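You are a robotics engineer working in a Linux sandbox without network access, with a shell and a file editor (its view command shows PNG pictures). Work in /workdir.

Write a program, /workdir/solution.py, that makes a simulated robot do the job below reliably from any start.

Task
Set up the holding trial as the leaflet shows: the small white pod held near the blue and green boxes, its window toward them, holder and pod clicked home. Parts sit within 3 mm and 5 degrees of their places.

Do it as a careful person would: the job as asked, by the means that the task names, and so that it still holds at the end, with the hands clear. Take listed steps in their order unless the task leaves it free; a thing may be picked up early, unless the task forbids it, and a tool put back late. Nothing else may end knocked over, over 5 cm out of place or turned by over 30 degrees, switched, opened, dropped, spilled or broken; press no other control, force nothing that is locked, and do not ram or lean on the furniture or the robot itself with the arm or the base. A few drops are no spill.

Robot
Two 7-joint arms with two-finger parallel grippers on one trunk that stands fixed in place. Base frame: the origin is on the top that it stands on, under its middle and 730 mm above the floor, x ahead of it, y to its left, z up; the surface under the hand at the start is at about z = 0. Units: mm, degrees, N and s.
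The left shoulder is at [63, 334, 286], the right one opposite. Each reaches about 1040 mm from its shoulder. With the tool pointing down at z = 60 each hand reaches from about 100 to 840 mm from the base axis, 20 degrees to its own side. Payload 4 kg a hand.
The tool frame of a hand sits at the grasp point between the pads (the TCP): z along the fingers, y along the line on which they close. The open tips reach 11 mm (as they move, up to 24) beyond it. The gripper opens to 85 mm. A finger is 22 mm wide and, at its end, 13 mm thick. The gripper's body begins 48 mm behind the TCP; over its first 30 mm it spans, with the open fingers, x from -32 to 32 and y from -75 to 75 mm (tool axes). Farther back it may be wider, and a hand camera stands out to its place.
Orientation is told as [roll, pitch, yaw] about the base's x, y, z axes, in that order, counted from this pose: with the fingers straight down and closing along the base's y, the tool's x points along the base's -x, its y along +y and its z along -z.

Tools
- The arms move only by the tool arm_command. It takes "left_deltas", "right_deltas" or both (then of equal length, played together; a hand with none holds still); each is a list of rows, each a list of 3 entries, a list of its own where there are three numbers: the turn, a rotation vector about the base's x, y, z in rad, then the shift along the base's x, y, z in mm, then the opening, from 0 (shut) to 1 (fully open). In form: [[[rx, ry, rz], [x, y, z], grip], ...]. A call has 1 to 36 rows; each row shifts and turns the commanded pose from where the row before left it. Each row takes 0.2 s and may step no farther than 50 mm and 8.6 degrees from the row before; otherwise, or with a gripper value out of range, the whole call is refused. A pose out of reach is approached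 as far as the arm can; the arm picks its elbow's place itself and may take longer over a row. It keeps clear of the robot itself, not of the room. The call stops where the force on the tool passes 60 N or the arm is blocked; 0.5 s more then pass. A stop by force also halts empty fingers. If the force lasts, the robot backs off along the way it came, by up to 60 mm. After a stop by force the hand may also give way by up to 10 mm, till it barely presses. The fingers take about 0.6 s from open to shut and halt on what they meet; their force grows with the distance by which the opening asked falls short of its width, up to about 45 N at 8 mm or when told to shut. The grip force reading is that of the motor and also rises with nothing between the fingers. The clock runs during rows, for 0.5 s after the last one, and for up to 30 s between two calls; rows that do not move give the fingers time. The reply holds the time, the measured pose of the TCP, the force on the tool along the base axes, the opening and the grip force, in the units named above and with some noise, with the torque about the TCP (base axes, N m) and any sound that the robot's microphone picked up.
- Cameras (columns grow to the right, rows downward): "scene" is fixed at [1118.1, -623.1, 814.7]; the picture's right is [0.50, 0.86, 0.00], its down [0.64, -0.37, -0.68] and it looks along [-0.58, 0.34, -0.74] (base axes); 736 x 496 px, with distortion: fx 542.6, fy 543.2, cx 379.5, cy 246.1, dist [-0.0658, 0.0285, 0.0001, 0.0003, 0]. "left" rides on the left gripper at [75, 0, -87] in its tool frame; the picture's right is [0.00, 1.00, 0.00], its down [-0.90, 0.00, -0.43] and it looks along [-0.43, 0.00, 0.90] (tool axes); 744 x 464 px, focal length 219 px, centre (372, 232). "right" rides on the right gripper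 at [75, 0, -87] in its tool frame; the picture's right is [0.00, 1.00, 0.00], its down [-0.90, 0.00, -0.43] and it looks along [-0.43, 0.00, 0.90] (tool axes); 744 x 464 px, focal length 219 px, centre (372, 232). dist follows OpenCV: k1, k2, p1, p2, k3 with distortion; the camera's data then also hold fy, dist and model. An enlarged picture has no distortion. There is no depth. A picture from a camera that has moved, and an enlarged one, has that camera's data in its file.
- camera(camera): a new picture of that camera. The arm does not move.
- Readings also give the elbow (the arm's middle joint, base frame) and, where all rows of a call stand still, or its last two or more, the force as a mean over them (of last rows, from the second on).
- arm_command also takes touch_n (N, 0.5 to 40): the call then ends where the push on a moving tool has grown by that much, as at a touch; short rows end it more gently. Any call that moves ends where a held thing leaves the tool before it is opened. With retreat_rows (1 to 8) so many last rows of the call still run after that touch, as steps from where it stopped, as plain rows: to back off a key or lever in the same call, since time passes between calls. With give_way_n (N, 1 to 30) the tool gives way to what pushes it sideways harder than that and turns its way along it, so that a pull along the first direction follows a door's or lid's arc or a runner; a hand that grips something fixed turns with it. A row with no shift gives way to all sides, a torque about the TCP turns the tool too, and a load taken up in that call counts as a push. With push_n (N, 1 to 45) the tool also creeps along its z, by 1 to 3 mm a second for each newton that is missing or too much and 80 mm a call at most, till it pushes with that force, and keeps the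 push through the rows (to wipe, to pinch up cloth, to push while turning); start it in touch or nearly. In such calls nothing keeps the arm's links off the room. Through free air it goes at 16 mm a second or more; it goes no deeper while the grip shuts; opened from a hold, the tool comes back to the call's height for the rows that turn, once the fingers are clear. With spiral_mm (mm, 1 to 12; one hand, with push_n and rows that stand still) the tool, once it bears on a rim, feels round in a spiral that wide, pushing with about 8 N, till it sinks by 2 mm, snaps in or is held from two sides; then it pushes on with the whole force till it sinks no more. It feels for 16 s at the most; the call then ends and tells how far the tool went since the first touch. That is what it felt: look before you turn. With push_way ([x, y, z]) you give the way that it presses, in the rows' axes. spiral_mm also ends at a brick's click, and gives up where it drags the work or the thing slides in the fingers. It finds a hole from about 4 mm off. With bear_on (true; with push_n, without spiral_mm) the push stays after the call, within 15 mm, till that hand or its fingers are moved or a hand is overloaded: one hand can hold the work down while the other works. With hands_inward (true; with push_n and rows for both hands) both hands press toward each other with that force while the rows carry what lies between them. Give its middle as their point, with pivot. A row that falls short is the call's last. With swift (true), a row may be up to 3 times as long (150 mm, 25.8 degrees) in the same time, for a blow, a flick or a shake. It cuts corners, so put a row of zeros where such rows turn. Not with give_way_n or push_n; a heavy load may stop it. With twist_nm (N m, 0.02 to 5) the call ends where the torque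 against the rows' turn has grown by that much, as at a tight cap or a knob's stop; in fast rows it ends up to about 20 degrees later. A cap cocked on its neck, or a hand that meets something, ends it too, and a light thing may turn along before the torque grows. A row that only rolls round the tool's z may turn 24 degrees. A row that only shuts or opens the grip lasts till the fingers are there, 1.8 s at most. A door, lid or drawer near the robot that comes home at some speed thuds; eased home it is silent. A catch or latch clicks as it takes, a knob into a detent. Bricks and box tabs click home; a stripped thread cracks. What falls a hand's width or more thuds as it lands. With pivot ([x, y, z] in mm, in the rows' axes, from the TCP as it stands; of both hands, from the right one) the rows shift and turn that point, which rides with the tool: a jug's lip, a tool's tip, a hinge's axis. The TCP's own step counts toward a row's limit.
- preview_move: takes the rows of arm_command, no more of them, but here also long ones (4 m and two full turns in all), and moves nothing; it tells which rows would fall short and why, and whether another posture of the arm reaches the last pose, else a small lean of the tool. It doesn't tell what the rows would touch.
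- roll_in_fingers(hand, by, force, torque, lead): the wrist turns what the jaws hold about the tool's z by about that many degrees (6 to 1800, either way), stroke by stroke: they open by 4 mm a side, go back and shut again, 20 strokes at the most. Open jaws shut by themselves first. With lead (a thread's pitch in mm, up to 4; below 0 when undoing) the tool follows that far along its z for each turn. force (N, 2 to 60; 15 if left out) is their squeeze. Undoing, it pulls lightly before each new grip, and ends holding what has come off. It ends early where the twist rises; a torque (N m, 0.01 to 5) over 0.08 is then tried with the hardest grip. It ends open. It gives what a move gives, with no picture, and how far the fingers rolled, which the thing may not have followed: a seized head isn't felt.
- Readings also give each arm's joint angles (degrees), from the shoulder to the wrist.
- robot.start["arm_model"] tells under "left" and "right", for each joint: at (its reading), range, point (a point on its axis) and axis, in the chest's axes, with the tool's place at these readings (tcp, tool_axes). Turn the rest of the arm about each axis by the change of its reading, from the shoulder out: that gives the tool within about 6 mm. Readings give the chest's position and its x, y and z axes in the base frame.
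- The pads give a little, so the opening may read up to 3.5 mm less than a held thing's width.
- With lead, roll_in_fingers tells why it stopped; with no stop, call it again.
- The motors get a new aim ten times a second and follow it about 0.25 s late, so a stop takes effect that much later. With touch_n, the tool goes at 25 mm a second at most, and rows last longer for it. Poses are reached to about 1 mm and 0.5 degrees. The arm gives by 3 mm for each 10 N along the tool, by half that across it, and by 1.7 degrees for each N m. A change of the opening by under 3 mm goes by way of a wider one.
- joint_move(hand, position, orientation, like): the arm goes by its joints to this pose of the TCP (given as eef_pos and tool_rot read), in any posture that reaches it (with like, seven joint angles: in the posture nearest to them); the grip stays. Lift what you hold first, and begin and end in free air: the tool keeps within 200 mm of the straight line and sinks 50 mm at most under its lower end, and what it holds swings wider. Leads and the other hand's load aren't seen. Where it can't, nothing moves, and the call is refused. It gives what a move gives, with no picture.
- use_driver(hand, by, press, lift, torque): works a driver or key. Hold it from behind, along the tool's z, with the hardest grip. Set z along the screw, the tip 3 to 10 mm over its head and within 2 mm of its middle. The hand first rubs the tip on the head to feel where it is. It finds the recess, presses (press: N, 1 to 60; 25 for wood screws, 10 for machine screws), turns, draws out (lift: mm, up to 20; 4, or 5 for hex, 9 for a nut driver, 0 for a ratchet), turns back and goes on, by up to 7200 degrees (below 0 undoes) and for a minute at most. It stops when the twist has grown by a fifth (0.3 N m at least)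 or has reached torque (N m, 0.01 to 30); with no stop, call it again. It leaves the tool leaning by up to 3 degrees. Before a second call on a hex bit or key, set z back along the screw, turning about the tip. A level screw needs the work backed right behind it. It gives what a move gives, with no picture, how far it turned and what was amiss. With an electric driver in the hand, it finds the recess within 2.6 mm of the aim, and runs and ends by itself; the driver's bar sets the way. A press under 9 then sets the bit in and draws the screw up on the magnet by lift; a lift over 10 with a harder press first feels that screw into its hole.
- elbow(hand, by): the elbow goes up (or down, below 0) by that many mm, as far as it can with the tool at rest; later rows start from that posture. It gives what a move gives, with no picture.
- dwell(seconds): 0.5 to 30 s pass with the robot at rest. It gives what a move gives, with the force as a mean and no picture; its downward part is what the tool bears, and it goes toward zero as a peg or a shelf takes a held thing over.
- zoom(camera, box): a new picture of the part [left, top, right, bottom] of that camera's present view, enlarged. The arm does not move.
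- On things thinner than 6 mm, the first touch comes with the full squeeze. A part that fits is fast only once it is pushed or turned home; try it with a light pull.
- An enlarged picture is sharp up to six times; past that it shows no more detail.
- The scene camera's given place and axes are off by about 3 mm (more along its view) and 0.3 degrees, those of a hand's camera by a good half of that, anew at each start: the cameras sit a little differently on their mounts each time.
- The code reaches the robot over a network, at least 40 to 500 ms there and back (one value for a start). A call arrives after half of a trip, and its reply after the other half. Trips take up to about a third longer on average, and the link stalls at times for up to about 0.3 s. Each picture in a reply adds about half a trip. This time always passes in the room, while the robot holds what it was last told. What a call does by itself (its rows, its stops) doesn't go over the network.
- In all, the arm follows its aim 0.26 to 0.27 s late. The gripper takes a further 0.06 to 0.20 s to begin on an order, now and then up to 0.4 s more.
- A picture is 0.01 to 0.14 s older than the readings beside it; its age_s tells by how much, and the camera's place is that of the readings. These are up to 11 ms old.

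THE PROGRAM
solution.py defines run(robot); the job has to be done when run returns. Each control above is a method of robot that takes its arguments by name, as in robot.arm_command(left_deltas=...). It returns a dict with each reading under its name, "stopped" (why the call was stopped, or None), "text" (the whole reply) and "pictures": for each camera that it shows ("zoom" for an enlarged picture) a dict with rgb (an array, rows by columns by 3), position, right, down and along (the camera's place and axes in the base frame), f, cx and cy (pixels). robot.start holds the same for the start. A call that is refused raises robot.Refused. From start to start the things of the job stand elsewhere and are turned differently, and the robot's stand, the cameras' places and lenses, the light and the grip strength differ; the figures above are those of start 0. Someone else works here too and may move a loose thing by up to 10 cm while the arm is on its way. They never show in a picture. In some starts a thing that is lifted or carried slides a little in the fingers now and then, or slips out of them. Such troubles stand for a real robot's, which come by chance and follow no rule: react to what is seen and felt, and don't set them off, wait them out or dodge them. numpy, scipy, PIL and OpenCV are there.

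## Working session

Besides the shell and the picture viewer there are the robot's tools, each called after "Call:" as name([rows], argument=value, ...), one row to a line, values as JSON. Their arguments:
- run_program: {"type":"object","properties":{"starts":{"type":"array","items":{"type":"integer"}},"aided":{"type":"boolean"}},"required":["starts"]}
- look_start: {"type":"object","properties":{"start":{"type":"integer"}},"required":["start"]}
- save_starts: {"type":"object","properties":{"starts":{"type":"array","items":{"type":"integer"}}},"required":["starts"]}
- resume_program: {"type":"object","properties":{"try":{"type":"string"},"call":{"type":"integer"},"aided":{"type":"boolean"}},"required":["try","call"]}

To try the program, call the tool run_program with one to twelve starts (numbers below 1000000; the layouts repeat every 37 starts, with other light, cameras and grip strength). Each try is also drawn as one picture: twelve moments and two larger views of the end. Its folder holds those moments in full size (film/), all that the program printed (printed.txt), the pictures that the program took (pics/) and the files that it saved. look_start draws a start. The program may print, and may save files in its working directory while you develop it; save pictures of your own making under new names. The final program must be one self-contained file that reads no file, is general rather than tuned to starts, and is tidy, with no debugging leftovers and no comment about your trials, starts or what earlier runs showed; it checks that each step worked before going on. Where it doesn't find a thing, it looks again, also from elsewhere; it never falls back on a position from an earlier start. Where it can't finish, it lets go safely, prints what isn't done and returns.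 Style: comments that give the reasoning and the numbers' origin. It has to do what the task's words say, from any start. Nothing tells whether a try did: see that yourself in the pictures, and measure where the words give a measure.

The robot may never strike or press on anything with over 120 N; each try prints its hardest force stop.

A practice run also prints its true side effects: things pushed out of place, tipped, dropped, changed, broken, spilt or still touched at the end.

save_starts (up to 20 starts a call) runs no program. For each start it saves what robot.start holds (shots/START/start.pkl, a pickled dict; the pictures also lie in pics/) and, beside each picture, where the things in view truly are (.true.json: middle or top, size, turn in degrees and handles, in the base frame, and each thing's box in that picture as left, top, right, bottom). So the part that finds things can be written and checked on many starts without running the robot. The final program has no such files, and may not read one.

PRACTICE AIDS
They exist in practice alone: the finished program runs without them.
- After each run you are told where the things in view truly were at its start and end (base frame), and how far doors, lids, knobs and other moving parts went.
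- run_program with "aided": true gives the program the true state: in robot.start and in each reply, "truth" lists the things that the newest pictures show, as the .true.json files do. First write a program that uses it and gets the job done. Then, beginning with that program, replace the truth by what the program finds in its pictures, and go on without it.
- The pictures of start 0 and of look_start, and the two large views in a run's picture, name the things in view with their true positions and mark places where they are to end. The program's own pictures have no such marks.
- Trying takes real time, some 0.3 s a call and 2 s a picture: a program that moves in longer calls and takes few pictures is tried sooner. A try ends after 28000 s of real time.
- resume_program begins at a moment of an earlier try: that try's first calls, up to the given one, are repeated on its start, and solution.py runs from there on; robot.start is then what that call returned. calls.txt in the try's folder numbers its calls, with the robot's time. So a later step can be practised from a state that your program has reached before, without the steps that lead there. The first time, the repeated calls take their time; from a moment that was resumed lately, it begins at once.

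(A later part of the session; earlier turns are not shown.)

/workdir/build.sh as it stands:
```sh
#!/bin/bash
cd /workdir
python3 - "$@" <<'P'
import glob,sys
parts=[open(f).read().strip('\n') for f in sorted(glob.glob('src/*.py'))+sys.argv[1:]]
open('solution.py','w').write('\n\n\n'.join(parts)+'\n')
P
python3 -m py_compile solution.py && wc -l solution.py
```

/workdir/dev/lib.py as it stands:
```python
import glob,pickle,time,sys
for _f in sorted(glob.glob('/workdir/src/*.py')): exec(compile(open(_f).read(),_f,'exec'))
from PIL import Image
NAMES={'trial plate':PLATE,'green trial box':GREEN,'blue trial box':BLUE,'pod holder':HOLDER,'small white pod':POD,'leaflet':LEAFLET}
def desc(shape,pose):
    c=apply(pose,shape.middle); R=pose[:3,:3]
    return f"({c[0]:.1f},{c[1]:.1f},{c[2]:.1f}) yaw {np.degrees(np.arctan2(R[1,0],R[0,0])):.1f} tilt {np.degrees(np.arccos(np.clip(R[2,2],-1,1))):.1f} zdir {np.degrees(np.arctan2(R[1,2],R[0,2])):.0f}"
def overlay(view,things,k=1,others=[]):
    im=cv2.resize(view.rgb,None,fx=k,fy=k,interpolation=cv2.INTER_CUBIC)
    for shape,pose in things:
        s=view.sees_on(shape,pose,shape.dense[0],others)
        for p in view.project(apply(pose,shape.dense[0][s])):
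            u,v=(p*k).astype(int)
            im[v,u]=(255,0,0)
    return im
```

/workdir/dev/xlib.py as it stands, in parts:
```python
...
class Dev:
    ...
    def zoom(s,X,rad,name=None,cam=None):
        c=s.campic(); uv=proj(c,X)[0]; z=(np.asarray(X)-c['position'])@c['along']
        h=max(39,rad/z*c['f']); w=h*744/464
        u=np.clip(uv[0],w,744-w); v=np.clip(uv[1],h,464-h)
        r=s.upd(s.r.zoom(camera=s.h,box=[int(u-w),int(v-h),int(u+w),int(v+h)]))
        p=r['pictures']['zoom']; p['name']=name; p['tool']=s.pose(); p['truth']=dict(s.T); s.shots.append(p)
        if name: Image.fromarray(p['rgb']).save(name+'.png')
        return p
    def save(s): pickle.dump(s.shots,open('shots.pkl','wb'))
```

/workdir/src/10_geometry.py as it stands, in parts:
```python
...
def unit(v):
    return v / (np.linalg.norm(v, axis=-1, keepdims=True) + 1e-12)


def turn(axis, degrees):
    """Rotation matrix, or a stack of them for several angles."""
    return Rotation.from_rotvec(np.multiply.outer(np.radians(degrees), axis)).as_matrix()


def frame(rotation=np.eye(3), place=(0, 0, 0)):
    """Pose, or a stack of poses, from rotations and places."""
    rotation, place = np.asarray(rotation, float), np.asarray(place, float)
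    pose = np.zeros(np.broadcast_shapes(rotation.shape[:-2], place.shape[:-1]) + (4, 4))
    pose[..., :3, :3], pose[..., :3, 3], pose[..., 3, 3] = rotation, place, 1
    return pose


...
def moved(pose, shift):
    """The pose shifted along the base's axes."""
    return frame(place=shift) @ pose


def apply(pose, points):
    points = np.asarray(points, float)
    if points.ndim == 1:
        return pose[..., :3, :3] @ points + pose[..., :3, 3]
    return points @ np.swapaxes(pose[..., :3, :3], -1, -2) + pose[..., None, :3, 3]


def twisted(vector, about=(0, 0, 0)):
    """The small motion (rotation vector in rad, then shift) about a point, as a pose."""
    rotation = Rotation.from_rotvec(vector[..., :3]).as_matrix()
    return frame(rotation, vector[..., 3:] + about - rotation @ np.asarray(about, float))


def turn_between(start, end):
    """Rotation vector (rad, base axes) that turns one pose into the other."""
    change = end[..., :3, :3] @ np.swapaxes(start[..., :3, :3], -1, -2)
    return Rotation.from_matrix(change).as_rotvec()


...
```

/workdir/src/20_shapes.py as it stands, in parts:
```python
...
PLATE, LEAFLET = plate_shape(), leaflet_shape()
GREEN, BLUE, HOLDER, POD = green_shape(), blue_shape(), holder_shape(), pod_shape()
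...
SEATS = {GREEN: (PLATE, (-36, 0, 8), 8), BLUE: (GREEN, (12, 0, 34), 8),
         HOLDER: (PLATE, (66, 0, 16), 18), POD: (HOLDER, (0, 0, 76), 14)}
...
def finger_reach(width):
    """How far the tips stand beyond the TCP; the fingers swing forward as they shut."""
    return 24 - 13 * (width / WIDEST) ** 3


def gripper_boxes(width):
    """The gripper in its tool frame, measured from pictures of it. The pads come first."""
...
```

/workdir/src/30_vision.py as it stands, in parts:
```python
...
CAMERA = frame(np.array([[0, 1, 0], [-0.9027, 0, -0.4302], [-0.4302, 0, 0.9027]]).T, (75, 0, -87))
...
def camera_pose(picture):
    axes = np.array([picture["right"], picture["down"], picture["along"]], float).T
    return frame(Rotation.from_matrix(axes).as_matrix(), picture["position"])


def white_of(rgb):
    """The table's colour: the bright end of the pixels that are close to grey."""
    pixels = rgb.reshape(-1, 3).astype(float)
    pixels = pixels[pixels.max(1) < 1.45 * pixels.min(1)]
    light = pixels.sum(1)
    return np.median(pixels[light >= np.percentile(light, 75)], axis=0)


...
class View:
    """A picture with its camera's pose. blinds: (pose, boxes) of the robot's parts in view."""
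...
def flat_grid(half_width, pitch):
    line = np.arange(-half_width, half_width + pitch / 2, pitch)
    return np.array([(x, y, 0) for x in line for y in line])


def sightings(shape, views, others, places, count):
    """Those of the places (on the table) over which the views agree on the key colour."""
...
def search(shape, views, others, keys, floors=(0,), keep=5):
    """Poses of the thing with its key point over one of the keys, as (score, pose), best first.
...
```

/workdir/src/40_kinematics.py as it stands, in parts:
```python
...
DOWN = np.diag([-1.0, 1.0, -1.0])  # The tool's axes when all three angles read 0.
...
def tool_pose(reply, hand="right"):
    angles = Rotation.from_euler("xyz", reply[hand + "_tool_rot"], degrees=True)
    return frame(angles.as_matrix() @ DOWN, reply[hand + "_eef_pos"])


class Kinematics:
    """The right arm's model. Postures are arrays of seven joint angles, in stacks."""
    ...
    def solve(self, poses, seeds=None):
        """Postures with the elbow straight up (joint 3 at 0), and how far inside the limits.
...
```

View /tmp/m.png

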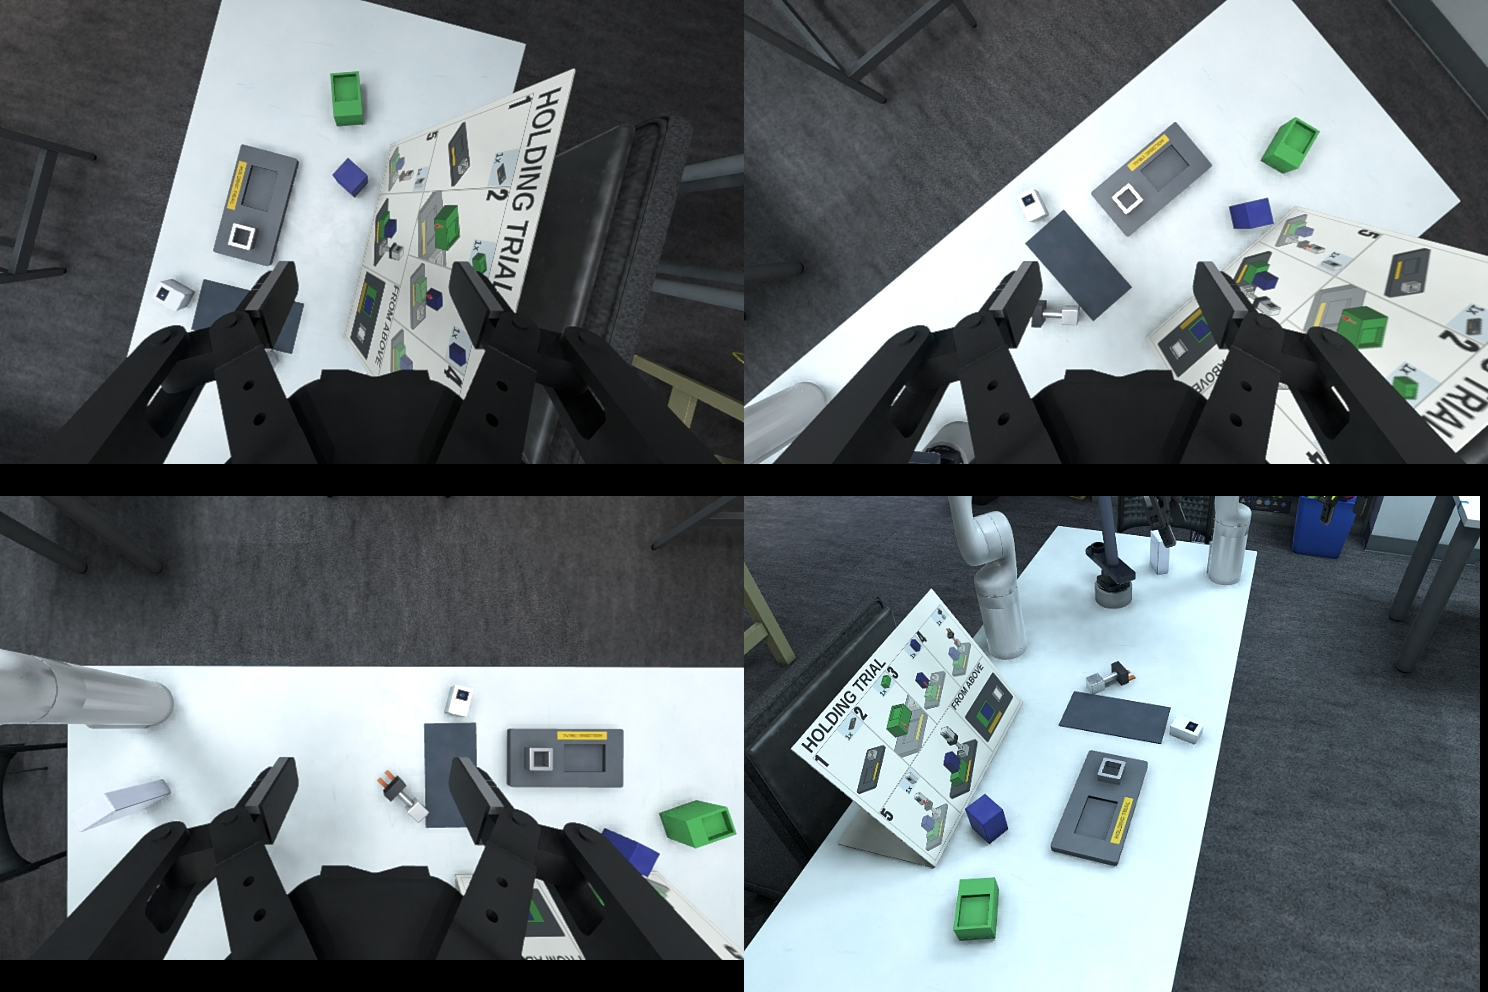

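```bash
cd /workdir && cat > dev/v1.py <<'E'
exec(open('/workdir/dev/lib.py').read())
def load(s,run='009'):
    d=pickle.load(open(f'/workdir/runs/{run}_start{s}/survey.pkl','rb'))
    st=d['start']; off=camera_pose(st['pictures']['right'])[:3,3]-apply(tool_pose(st),CAMERA[:3,3])
    views=[]
    for p in d['shots']:
        if p['name']=='scene': views.append(View(p,camera_pose(p),white_of(p['rgb'])))
        else: views.append(View(p,moved(camera_pose(p),-off),white_of(p['rgb']),[(p['tool'],gripper_boxes(85)[:-2])]))
    return d,views
if __name__=='__main__':
  for s in map(int,sys.argv[1:]):
    d,views=load(s)
    places=flat_grid(720,8)+(400,-300,0)
    others=[]; got=[]
    tr={NAMES[n]:t for n,t in d['truth'].items() if n in NAMES}
    print('== start',s)
    for shape in (PLATE,LEAFLET,GREEN,BLUE,HOLDER,POD):
        t0=time.time()
        keys=sightings(shape,views[:3],others,places,4 if shape is not POD else 6) if shape is not LEAFLET else []
        t1=time.time()
        t=tr.get(shape)
        print(shape.name,'truth',t and (t['centre'],t['yaw'],t['tilt']),'keys',[tuple(np.round(k[:2]).astype(int).tolist()) for k in keys],f'{t1-t0:.1f}s')
        if not keys: continue
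        res=search(shape,views[:3],others,keys)
        for sc,p in res[:3]: print('    ',round(float(sc),2),desc(shape,p))
        print(f'     {time.time()-t1:.1f}s')
        got.append((shape,res[0][1])); others.append((res[0][1],shape.boxes))
    Image.fromarray(np.vstack([overlay(v,got,2) for v in views[:2]])).save(f'/tmp/o{s}.png')
E
python3 dev/v1.py 0
```

```text
== start 0
plate truth ([590.0, -357.0, 17.0], 135.0, 0) keys [(629, -334), (661, -366), (320, -458), (418, -552)] 0.3s
     0.9 (592.6,-360.0,14.7) yaw 134.7 tilt 0.3 zdir 104
     0.15 (589.4,-378.9,17.5) yaw 151.7 tilt 0.1 zdir -113
     0.14 (594.5,-349.4,17.1) yaw 116.4 tilt 0.0 zdir 110
     1.2s
leaflet truth ([345.0, -588.0, 133.0], 136.0, 0) keys [] 0.0s
green box truth ([679.0, -628.0, 21.0], -26.0, 0) keys [(672, -628), (710, -647), (637, -607), (427, -570)] 0.3s
     0.86 (680.5,-632.7,18.3) yaw -25.7 tilt 179.0 zdir 172
     0.86 (680.5,-632.7,18.3) yaw 154.3 tilt 179.0 zdir 172
     0.85 (680.0,-632.3,19.1) yaw -25.4 tilt 1.0 zdir 107
     5.4s
blue box truth ([534.0, -555.0, 31.0], -162.0, 0) keys [(536, -562), (409, -578), (534, -531), (305, -467)] 0.3s
     0.65 (534.6,-557.9,29.4) yaw 16.7 tilt 1.5 zdir 89
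     0.53 (537.8,-558.4,26.3) yaw -72.4 tilt 7.9 zdir 104
     0.36 (528.7,-559.6,35.4) yaw -95.9 tilt 90.5 zdir 17
     1.8s
holder truth ([298.0, -176.0, 17.0], 91.0, 88) keys [(305, -125), (255, -574), (312, -100), (337, -791)] 0.5s
     0.44 (300.6,-176.5,15.0) yaw 165.4 tilt 89.4 zdir 90
     0.43 (300.6,-176.5,15.1) yaw 167.4 tilt 89.4 zdir 90
     0.34 (299.0,-177.0,11.6) yaw 2.3 tilt 91.5 zdir 92
     3.5s
pod truth ([516.0, -119.0, 14.0], -149.0, 90) keys [(527, -117), (496, -659), (474, -604), (501, -150), (477, -117), (384, -804)] 0.8s
     0.62 (519.4,-120.4,8.9) yaw -92.0 tilt 90.3 zdir 31
     0.61 (518.1,-121.4,9.5) yaw 35.9 tilt 87.6 zdir -149
     0.58 (519.5,-120.4,8.9) yaw 113.8 tilt 90.0 zdir 31
     4.3s
```

```bash
cd /workdir && cat > dev/aid.py <<'E'
import pickle
NAMES={'trial plate':PLATE,'green trial box':GREEN,'blue trial box':BLUE,'pod holder':HOLDER,'small white pod':POD,'leaflet':LEAFLET}
LOG=open('log.txt','w')
def log(*a): print(*a,file=LOG,flush=True)
class Aid:
    def __init__(s,robot):
        s.r=robot; s.last=robot.start; s.g=1; s.K=Kinematics(robot.start); s.T={}; s.upd(robot.start); s.shots=[]
    def upd(s,r,tag=None):
        if 'right_eef_pos' in r: s.last=r
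        for t in r.get('truth',[]):
            if t['name'] in NAMES: s.T[NAMES[t['name']]]=t
        if tag:
            extra=[l for l in r['text'].split('\n') if not l.startswith(('left_','right_','chest','t:','right joints','left joints'))]
            log(tag,'t',r['t'],'p',r['right_eef_pos'],r['right_tool_rot'],'F',r.get('right_mean force',r['right_wrist_force']),'M',r['right_torque'],'w',r['right_width'],r['right_grasp_force'],'STOP '+r['stopped'] if r['stopped'] else '',extra or '', [k+'='+str(r[k]) for k in r if k not in s.r.start and 'mean force' not in k and k!='truth'])
        return r
    def true(s,sh):
        t=s.T[sh]; R=turn(Z,t['yaw']); return frame(R,np.array(t['centre'])-R@sh.middle)
    @property
    def pose(s): return tool_pose(s.last)
    def rows(s,rows,tag='rows',**kw):
        return s.upd(s.r.arm_command(right_deltas=[[[float(x) for x in a],[float(x) for x in b],float(g)] for a,b,g in rows],**kw),tag)
    def lin(s,goal,tag='lin',step=30,rest=0,**kw):
        rv=turn_between(s.pose,goal); d=goal[:3,3]-s.pose[:3,3]
        n=int(max(1,np.ceil(np.linalg.norm(d)/step),np.ceil(np.degrees(np.linalg.norm(rv))/8)))
        r=s.rows([(rv/n,d/n,s.g)]*n+[((0,0,0),(0,0,0),s.g)]*rest,tag,**kw)
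        log('     err',np.round(s.pose[:3,3]-goal[:3,3],2),np.round(np.degrees(turn_between(goal,s.pose)),2))
        return r
    def shift(s,d,n=1,tag='shift',rest=0,**kw): return s.rows([((0,0,0),np.array(d)/n,s.g)]*n+[((0,0,0),(0,0,0),s.g)]*rest,tag,**kw)
    def grip(s,g,tag='grip'): s.g=g; return s.shift((0,0,0),1,tag)
    def dwell(s,t=0.5): return s.upd(s.r.dwell(seconds=t),'dwell')
    def jm(s,T):
        q,m=s.K.solve(T[None]); log('jm',np.round(q),m)
        r=s.upd(s.r.joint_move(hand='right',position=T[:3,3].tolist(),orientation=Rotation.from_matrix(T[:3,:3]@DOWN).as_euler('xyz',degrees=True).tolist(),like=q[0].tolist()),'jm')
        log('     err',np.round(s.pose[:3,3]-T[:3,3],2),np.round(np.degrees(turn_between(T,s.pose)),2))
    def begin(s):
        p=s.pose; l=tool_pose(s.last,'left'); n=10
        s.upd(s.r.arm_command(right_deltas=[[[0,0,0],[0,0,(350-p[2,3])/n],1]]*n,left_deltas=[[[0,0,0],((np.array([420,300,340])-l[:3,3])/n).tolist(),1]]*n),'begin')
    def pic(s,name,cam='right',box=None):
        r=s.upd(s.r.camera(camera=cam) if box is None else s.r.zoom(camera=cam,box=box))
        p=list(r['pictures'].values())[0]; p.update(name=name,tool=s.pose,width=s.last['right_width'],truth={k.name:v for k,v in s.T.items()}); s.shots.append(p)
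        pickle.dump(dict(shots=s.shots,start=s.r.start),open('shots.pkl','wb'))
        log('pic',name,[(t['name'][:5],t['centre'],t['yaw'],t['tilt']) for t in r.get('truth',[]) if t['name'] in NAMES and t['name']!='leaflet'])
E
cat > dev/x5.py <<'E'
def run(robot):
    a=Aid(robot); a.begin()
    T=frame(turn(Z,135)@DOWN,(600,-360,250))
    a.jm(T); a.dwell(); a.dwell(2)
    for goal in (moved(T,(100,-100,-80)),frame(turn(Z,75)@DOWN,(400,-200,200))):
        a.lin(goal); a.dwell(); a.dwell(2); a.shift((0,0,0),3,'zero'); a.shift((0,0,0),3,'zero')
        a.lin(goal,'corr'); a.dwell(); a.lin(goal,'corr'); a.dwell()
    goal=moved(goal,(100,-100,0))
    a.lin(goal,rest=3); a.dwell()
    for k in range(3): a.shift((0.5,0,0),1,'half mm')
    for k in range(3): a.shift((0,0,-20),2,'down20')
    for k in range(3): a.shift((0,0,20),2,'up20',touch_n=5)
E
./build.sh dev/aid.py dev/x5.py
```

```text
770 solution.py
```

Call:
run_program(starts=[4], aided=true)

```text
start 4: the program ran to its end; ended at 55 s after 33 calls; force stops 0; side effects: none; picture: runs/010_start4/film.png
truly, at the start (base frame, mm): green trial box middle [795.0, -460.0, 21.0], turned 137.0 degrees; blue trial box middle [563.0, -480.0, 31.0], turned 37.0 degrees; pod holder middle [324.0, -211.0, 61.0], turned -151.0 degrees; small white pod middle [638.0, -239.0, 30.0], turned 173.0 degrees; leaflet middle [313.0, -556.0, 133.0], turned 136.0 degrees; trial plate middle [590.0, -357.0, 17.0], turned 135.0 degrees; parts mat middle [362.0, -212.0, 2.0], turned 143.0 degrees
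truly, at the end (base frame, mm): green trial box middle [795.0, -460.0, 21.0], turned 137.0 degrees; blue trial box middle [563.0, -480.0, 31.0], turned 37.0 degrees; pod holder middle [324.0, -211.0, 61.0], turned -151.0 degrees; small white pod middle [638.0, -239.0, 30.0], turned 173.0 degrees; trial plate middle [590.0, -357.0, 17.0], turned 135.0 degrees; parts mat middle [362.0, -212.0, 2.0], turned 143.0 degrees; leaflet middle [313.0, -556.0, 133.0], turned 136.0 degrees
```

```bash
cd /workdir && cut -c1-210 runs/010_start4/log.txt
```

```text
begin t 2.8 p [497.6, -563.1, 349.6] [0.0, 0.0, 0.0] F [0.2, 0.1, -0.4] M [-0.03, 0.0, 0.0] w 85.2 0.1   ["left joints allow a turn about the tool's z of=[0.0, -350.0]", "right joints allow a turn about the too
jm [[ -3.  34.   0.  70.  -0.  76. -42.]] [36.80895708]
jm t 8.8 p [600.0, -359.6, 249.7] [0.2, -0.1, 134.9] F [0.3, 0.4, 0.4] M [0.02, -0.01, 0.01] w 85.2 0.1   []
     err [ 0.   0.4 -0.3] [-0.07  0.21 -0.1 ]
dwell t 10.0 p [600.0, -359.8, 249.9] [0.2, 0.0, 134.9] F [-0.15, -0.09, -0.19] M [0.03, 0.0, -0.02] w 85.2 0.0   []
dwell t 12.8 p [600.0, -359.8, 249.8] [0.2, 0.0, 134.9] F [-0.23, -0.09, 0.0] M [0.01, 0.0, -0.01] w 85.2 0.0   []
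lin t 14.7 p [700.3, -460.3, 169.7] [0.1, 0.0, 135.0] F [0.3, 0.1, -0.2] M [-0.02, 0.04, 0.04] w 85.2 0.1   ["right joints allow a turn about the tool's z of=[160.0, -220.0]"]
     err [ 0.3 -0.3 -0.3] [-0.07  0.07  0.  ]
dwell t 15.9 p [700.2, -459.8, 169.5] [0.1, 0.1, 135.0] F [-0.01, -0.08, -0.01] M [0.01, 0.01, 0.01] w 85.2 0.1   []
dwell t 18.6 p [700.2, -459.8, 169.5] [0.1, 0.1, 135.0] F [-0.17, 0.06, -0.11] M [0.05, -0.01, 0.0] w 85.2 0.1   []
zero t 20.0 p [700.2, -459.8, 169.5] [0.1, 0.1, 135.0] F [-0.2, -0.24, -0.16] M [0.0, 0.01, 0.01] w 85.2 0.0   ["right joints allow a turn about the tool's z of=[160.0, -220.0]"]
zero t 21.3 p [700.2, -459.8, 169.5] [0.1, 0.1, 135.0] F [0.31, -0.04, -0.07] M [-0.01, 0.02, 0.01] w 85.2 0.0   ["right joints allow a turn about the tool's z of=[160.0, -220.0]"]
corr t 22.2 p [700.2, -460.3, 169.7] [-0.3, -0.3, 135.0] F [-0.3, 0.2, -0.2] M [0.01, 0.0, 0.04] w 85.2 0.1   ["right joints allow a turn about the tool's z of=[160.0, -220.0]"]
     err [ 0.2 -0.3 -0.3] [ 0.42 -0.   -0.  ]
dwell t 23.5 p [700.3, -460.3, 169.6] [-0.3, -0.2, 135.0] F [-0.07, -0.18, -0.13] M [0.0, 0.04, 0.0] w 85.2 0.0   []
corr t 24.4 p [699.3, -460.1, 170.7] [0.1, 0.1, 135.0] F [-0.9, -0.2, 0.1] M [-0.03, -0.01, -0.03] w 85.2 0.0   ["right joints allow a turn about the tool's z of=[160.0, -220.0]"]
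     err [-0.7 -0.1  0.7] [-0.14  0.   -0.  ]
dwell t 25.6 p [699.3, -460.1, 171.0] [0.1, 0.1, 135.0] F [-0.13, 0.17, -0.15] M [0.0, -0.03, -0.02] w 85.2 0.2   []
lin t 29.1 p [399.6, -198.9, 200.2] [-0.2, 0.2, 75.1] F [-0.5, -0.4, 0.6] M [0.04, -0.04, -0.01] w 85.2 0.1   ["right joints allow a turn about the tool's z of=[60.0, -360.0]"]
     err [-0.4  1.1  0.2] [-0.24 -0.14  0.1 ]
dwell t 30.4 p [400.4, -198.9, 200.1] [0.0, 0.2, 75.2] F [-0.16, 0.18, 0.13] M [-0.02, -0.02, -0.01] w 85.2 0.1   []
dwell t 33.1 p [400.4, -198.9, 200.2] [0.0, 0.2, 75.2] F [-0.22, -0.04, -0.09] M [0.01, 0.01, -0.01] w 85.2 0.1   []
zero t 34.5 p [400.4, -198.9, 200.2] [0.0, 0.2, 75.2] F [0.0, -0.06, -0.05] M [0.0, 0.03, 0.01] w 85.2 0.0   ["right joints allow a turn about the tool's z of=[60.0, -360.0]"]
zero t 35.8 p [400.4, -198.9, 200.2] [0.0, 0.2, 75.2] F [-0.28, 0.02, -0.12] M [0.01, 0.03, 0.02] w 85.2 0.1   ["right joints allow a turn about the tool's z of=[60.0, -360.0]"]
corr t 36.8 p [400.6, -200.3, 200.1] [0.1, -0.3, 74.7] F [0.0, 0.1, 0.5] M [0.02, 0.0, 0.0] w 85.2 0.1   ["right joints allow a turn about the tool's z of=[60.0, -360.0]"]
     err [ 0.6 -0.3  0.1] [ 0.32  0.02 -0.3 ]
dwell t 38.0 p [400.6, -200.1, 200.1] [0.1, -0.3, 74.7] F [0.05, -0.03, -0.04] M [0.02, 0.0, 0.01] w 85.2 0.1   []
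corr t 38.9 p [399.4, -199.9, 200.3] [0.0, 0.2, 75.2] F [0.3, -0.4, 0.6] M [0.0, 0.02, 0.0] w 85.2 0.1   ["right joints allow a turn about the tool's z of=[60.0, -360.0]"]
     err [-0.6  0.1  0.3] [-0.19  0.05  0.2 ]
dwell t 40.1 p [399.5, -200.0, 200.3] [0.0, 0.2, 75.2] F [0.33, 0.02, -0.01] M [0.02, 0.03, 0.01] w 85.2 0.2   []
lin t 42.4 p [500.3, -300.8, 199.2] [-0.4, 0.0, 75.2] F [0.35, -0.15, 0.42] M [0.02, 0.04, -0.03] w 85.2 0.0   ["right joints allow a turn about the tool's z of=[130.0, -340.0]"]
     err [ 0.3 -0.8 -0.8] [-0.1  -0.39  0.2 ]
dwell t 43.6 p [500.2, -300.7, 199.1] [-0.3, 0.0, 75.2] F [-0.24, -0.05, 0.08] M [-0.02, 0.01, -0.02] w 85.2 0.0   []
half mm t 44.5 p [500.2, -300.7, 199.1] [-0.3, 0.0, 75.2] F [0.0, -0.2, 0.3] M [0.01, -0.02, 0.0] w 85.2 0.2   ["right joints allow a turn about the tool's z of=[130.0, -340.0]"]
half mm t 45.5 p [500.5, -300.6, 199.6] [-0.3, 0.0, 75.2] F [-0.1, 0.2, 0.2] M [0.0, -0.05, 0.02] w 85.2 0.0   ["right joints allow a turn about the tool's z of=[130.0, -340.0]"]
half mm t 46.4 p [501.7, -300.6, 199.6] [-0.3, 0.0, 75.2] F [0.1, -0.3, -0.2] M [0.04, 0.04, 0.0] w 85.2 0.0   ["right joints allow a turn about the tool's z of=[130.0, -340.0]"]
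down20 t 47.6 p [500.9, -300.8, 179.4] [-0.3, 0.0, 75.2] F [0.9, 0.6, 0.1] M [-0.02, 0.0, 0.0] w 85.2 0.1   ["right joints allow a turn about the tool's z of=[130.0, -340.0]"]
down20 t 48.7 p [501.0, -300.7, 159.5] [-0.3, 0.0, 75.2] F [0.2, 0.6, -0.1] M [0.01, 0.04, 0.03] w 85.2 0.0   ["right joints allow a turn about the tool's z of=[130.0, -340.0]"]
down20 t 49.9 p [500.6, -300.6, 140.2] [-0.3, 0.0, 75.2] F [0.2, 0.8, -0.1] M [0.02, -0.03, 0.0] w 85.2 0.0   ["right joints allow a turn about the tool's z of=[120.0, -340.0]"]
up20 t 51.4 p [501.1, -300.9, 160.3] [-0.3, 0.0, 75.2] F [-1.0, 0.6, 0.0] M [0.0, 0.0, 0.0] w 85.2 0.0   ["right joints allow a turn about the tool's z of=[130.0, -340.0]"]
up20 t 52.9 p [501.2, -301.0, 179.4] [-0.4, 0.0, 75.2] F [-1.1, 0.2, -0.6] M [-0.03, -0.01, 0.0] w 85.2 0.0   ["right joints allow a turn about the tool's z of=[130.0, -340.0]"]
up20 t 54.4 p [501.5, -300.9, 200.4] [-0.4, -0.1, 75.2] F [0.7, 0.2, -0.3] M [0.0, 0.0, -0.01] w 85.2 0.0   ["right joints allow a turn about the tool's z of=[130.0, -340.0]"]
```

```bash
cd /workdir
python3 - <<'E'
import re
p='/workdir/dev/aid.py'; s=open(p).read()
s=s.replace("""if k not in s.r.start and 'mean force' not in k and k!='truth'""","""if k not in s.r.start and 'mean force' not in k and k!='truth' and 'joints allow' not in k""")
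s=s.replace("s.shots=[]\n","s.shots=[]; s.aim=s.pose\n",1)
s=s.replace("""        return s.upd(s.r.arm_command(right_deltas=[[[float(x) for x in a],[float(x) for x in b],float(g)] for a,b,g in rows],**kw),tag)""",
"""        r=s.upd(s.r.arm_command(right_deltas=[[[float(x) for x in a],[float(x) for x in b],float(g)] for a,b,g in rows],**kw),tag)
        for a,b,g in rows: s.aim=twisted(np.r_[a,b].astype(float),s.aim[:3,3])@s.aim
        if r['stopped'] or 'push_n' in kw: s.aim=s.pose
        return r""")
s=s.replace("rv=turn_between(s.pose,goal); d=goal[:3,3]-s.pose[:3,3]","rv=turn_between(s.aim,goal); d=goal[:3,3]-s.aim[:3,3]")
s=s.replace("like=q[0].tolist()),'jm')\n","like=q[0].tolist()),'jm'); s.aim=T\n")
s=s.replace("]]*n),'begin')","]]*n),'begin'); s.aim=s.pose")
open(p,'w').write(s)
E
cat > dev/x6.py <<'E'
def run(robot):
    a=Aid(robot); a.begin(); a.pic('scene','scene')
    plate=a.true(PLATE); goals={PLATE:plate}
    for part,tipz,w in ((GREEN,14,56),(BLUE,30,44),(HOLDER,66,45),(POD,28,38)):
        log('=====',part.name)
        parent,org,depth=SEATS[part]; goal=goals[part]=goals[parent]@frame(place=org)
        pose=a.true(part)
        Gs=[frame(turn(Z,f)@DOWN,(0,0,tipz+finger_reach(w))) for f in (0,180)]
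        G=max(Gs,key=lambda G:a.K.solve(np.array([pose@G,goal@G]))[1].min())
        a.lin(moved(a.aim,(0,0,330-a.aim[2,3])))
        up=lambda T,z: moved(T,(0,0,z-T[2,3]))
        a.jm(up(pose@G,200)); a.pic(part.name+' above')
        a.g=min(1,(w+24)/85); a.lin(pose@G,'down',touch_n=8); a.grip(0); a.dwell(); a.pic(part.name+' gripped')
        a.lin(up(pose@G,240),'lift'); a.dwell(); a.pic(part.name+' lifted')
        a.jm(up(goal@G,240)); a.lin(moved(goal@G,(0,0,depth+8)),'hover'); a.dwell(); a.pic(part.name+' hover'); a.pic(part.name+' hover zoom',box=[186,160,558,392]); a.pic('scene','scene')
        log('goal z',(goal@G)[:3,3])
        a.shift((0,0,-(depth+8+3)),depth+8,'insert',touch_n=4); a.dwell()
        for k in range(12):
            r=a.shift((0,0,-1),1,'push',rest=2)
            if r['stopped'] or r['right_mean force'][2]>32: break
        a.pic(part.name+' pushed')
        for k in range(k+5):
            r=a.shift((0,0,1),1,'pull',rest=2)
            if r['right_mean force'][2]<-5: break
            if part in (GREEN,BLUE) and r['right_mean force'][2]<2: break
        a.grip(min(1,(w+16)/85),'open'); a.lin(moved(a.aim,(0,0,100)),'away'); a.grip(1); a.pic(part.name+' after'); a.pic('scene','scene')
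E
./build.sh dev/aid.py dev/x6.py
```

```text
787 solution.py
```

Call:
run_program(starts=[29], aided=true)

```text
start 29: the program crashed; ended at 4 s after 4 calls; force stops 0; side effects: none; picture: runs/011_start29/film.png
truly, at the start (base frame, mm): green trial box middle [767.0, -441.0, 21.0], turned 51.0 degrees; blue trial box middle [685.0, -519.0, 31.0], turned 44.0 degrees; pod holder middle [351.0, -187.0, 61.0], turned -61.0 degrees; small white pod middle [569.0, -158.0, 30.0], turned 166.0 degrees; leaflet middle [410.0, -538.0, 133.0], turned 138.0 degrees; trial plate middle [590.0, -357.0, 17.0], turned 135.0 degrees; parts mat middle [431.0, -206.0, 2.0], turned 118.0 degrees
truly, at the end (base frame, mm): green trial box middle [767.0, -441.0, 21.0], turned 51.0 degrees; blue trial box middle [685.0, -519.0, 31.0], turned 44.0 degrees; pod holder middle [351.0, -187.0, 61.0], turned -61.0 degrees; small white pod middle [569.0, -158.0, 30.0], turned 166.0 degrees; leaflet middle [410.0, -538.0, 133.0], turned 138.0 degrees; trial plate middle [590.0, -357.0, 17.0], turned 135.0 degrees; parts mat middle [431.0, -206.0, 2.0], turned 118.0 degrees
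Traceback (most recent call last):
  File "solution.py", line 773, in run
    a.jm(up(pose@G,200)); a.pic(part.name+' above')
    ~~~~^^^^^^^^^^^^^^^^
  File "solution.py", line 750, in jm
    r=s.upd(s.r.joint_move(hand='right',position=T[:3,3].tolist(),orientation=Rotation.from_matrix(T[:3,:3]@DOWN).as_euler('xyz',degrees=True).tolist(),like=q[0].tolist()),'jm'); s.aim=T
            ~~~~~~~~~~~~~~^^^^^^^^^^^^^^^^^^^^^^^^^^^^^^^^^^^^^^^^^^^^^^^^^^^^^^^^^^^^^^^^^^^^^^^^^^^^^^^^^^^^^^^^^^^^^^^^^^^^^^^^^^^^^^^^^^^^^^^^^^^^^^^^^^^^^^^^^^^^^^^^^
Refused: it found no way there; nothing moved
```

```bash
cd /workdir && python3 - <<'E'
p='/workdir/dev/x6.py'; s=open(p).read()
s=s.replace("a.jm(up(pose@G,200)); a.pic","H=100 if part is GREEN else 190\n        a.jm(moved(up(pose@G,220),-60*unit((pose[:3,3]-a.K.base)*(1,1,0)) if part is GREEN else (0,0,0))); a.lin(up(pose@G,H)); a.pic")
s=s.replace("a.lin(up(pose@G,240),'lift')","a.lin(up(pose@G,H+20),'lift')")
s=s.replace("a.jm(up(goal@G,240));","a.lin(moved(up(a.aim,250),-60*unit((pose[:3,3]-a.K.base)*(1,1,0)) if part is GREEN else (0,0,0))); a.jm(up(goal@G,250));")
open(p,'w').write(s)
E
./build.sh dev/aid.py dev/x6.py
```

```text
788 solution.py
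```

Call:
run_program(starts=[29], aided=true)

```text
start 29: the program ran to its end; ended at 275 s after 199 calls; force stops 0; side effects: none; picture: runs/012_start29/film.png
truly, at the start (base frame, mm): green trial box middle [767.0, -441.0, 21.0], turned 51.0 degrees; blue trial box middle [685.0, -519.0, 31.0], turned 44.0 degrees; pod holder middle [351.0, -187.0, 61.0], turned -61.0 degrees; small white pod middle [569.0, -158.0, 30.0], turned 166.0 degrees; leaflet middle [410.0, -538.0, 133.0], turned 138.0 degrees; trial plate middle [590.0, -357.0, 17.0], turned 135.0 degrees; parts mat middle [431.0, -206.0, 2.0], turned 118.0 degrees
truly, at the end (base frame, mm): green trial box middle [616.0, -383.0, 30.0], turned 135.0 degrees; blue trial box middle [606.0, -373.0, 78.0], turned 134.0 degrees; pod holder middle [543.0, -310.0, 74.0], turned 135.0 degrees; small white pod middle [542.0, -309.0, 124.0], turned 135.0 degrees; trial plate middle [590.0, -357.0, 17.0], turned 135.0 degrees; parts mat middle [431.0, -206.0, 2.0], turned 118.0 degrees; leaflet middle [410.0, -538.0, 133.0], turned 138.0 degrees
```

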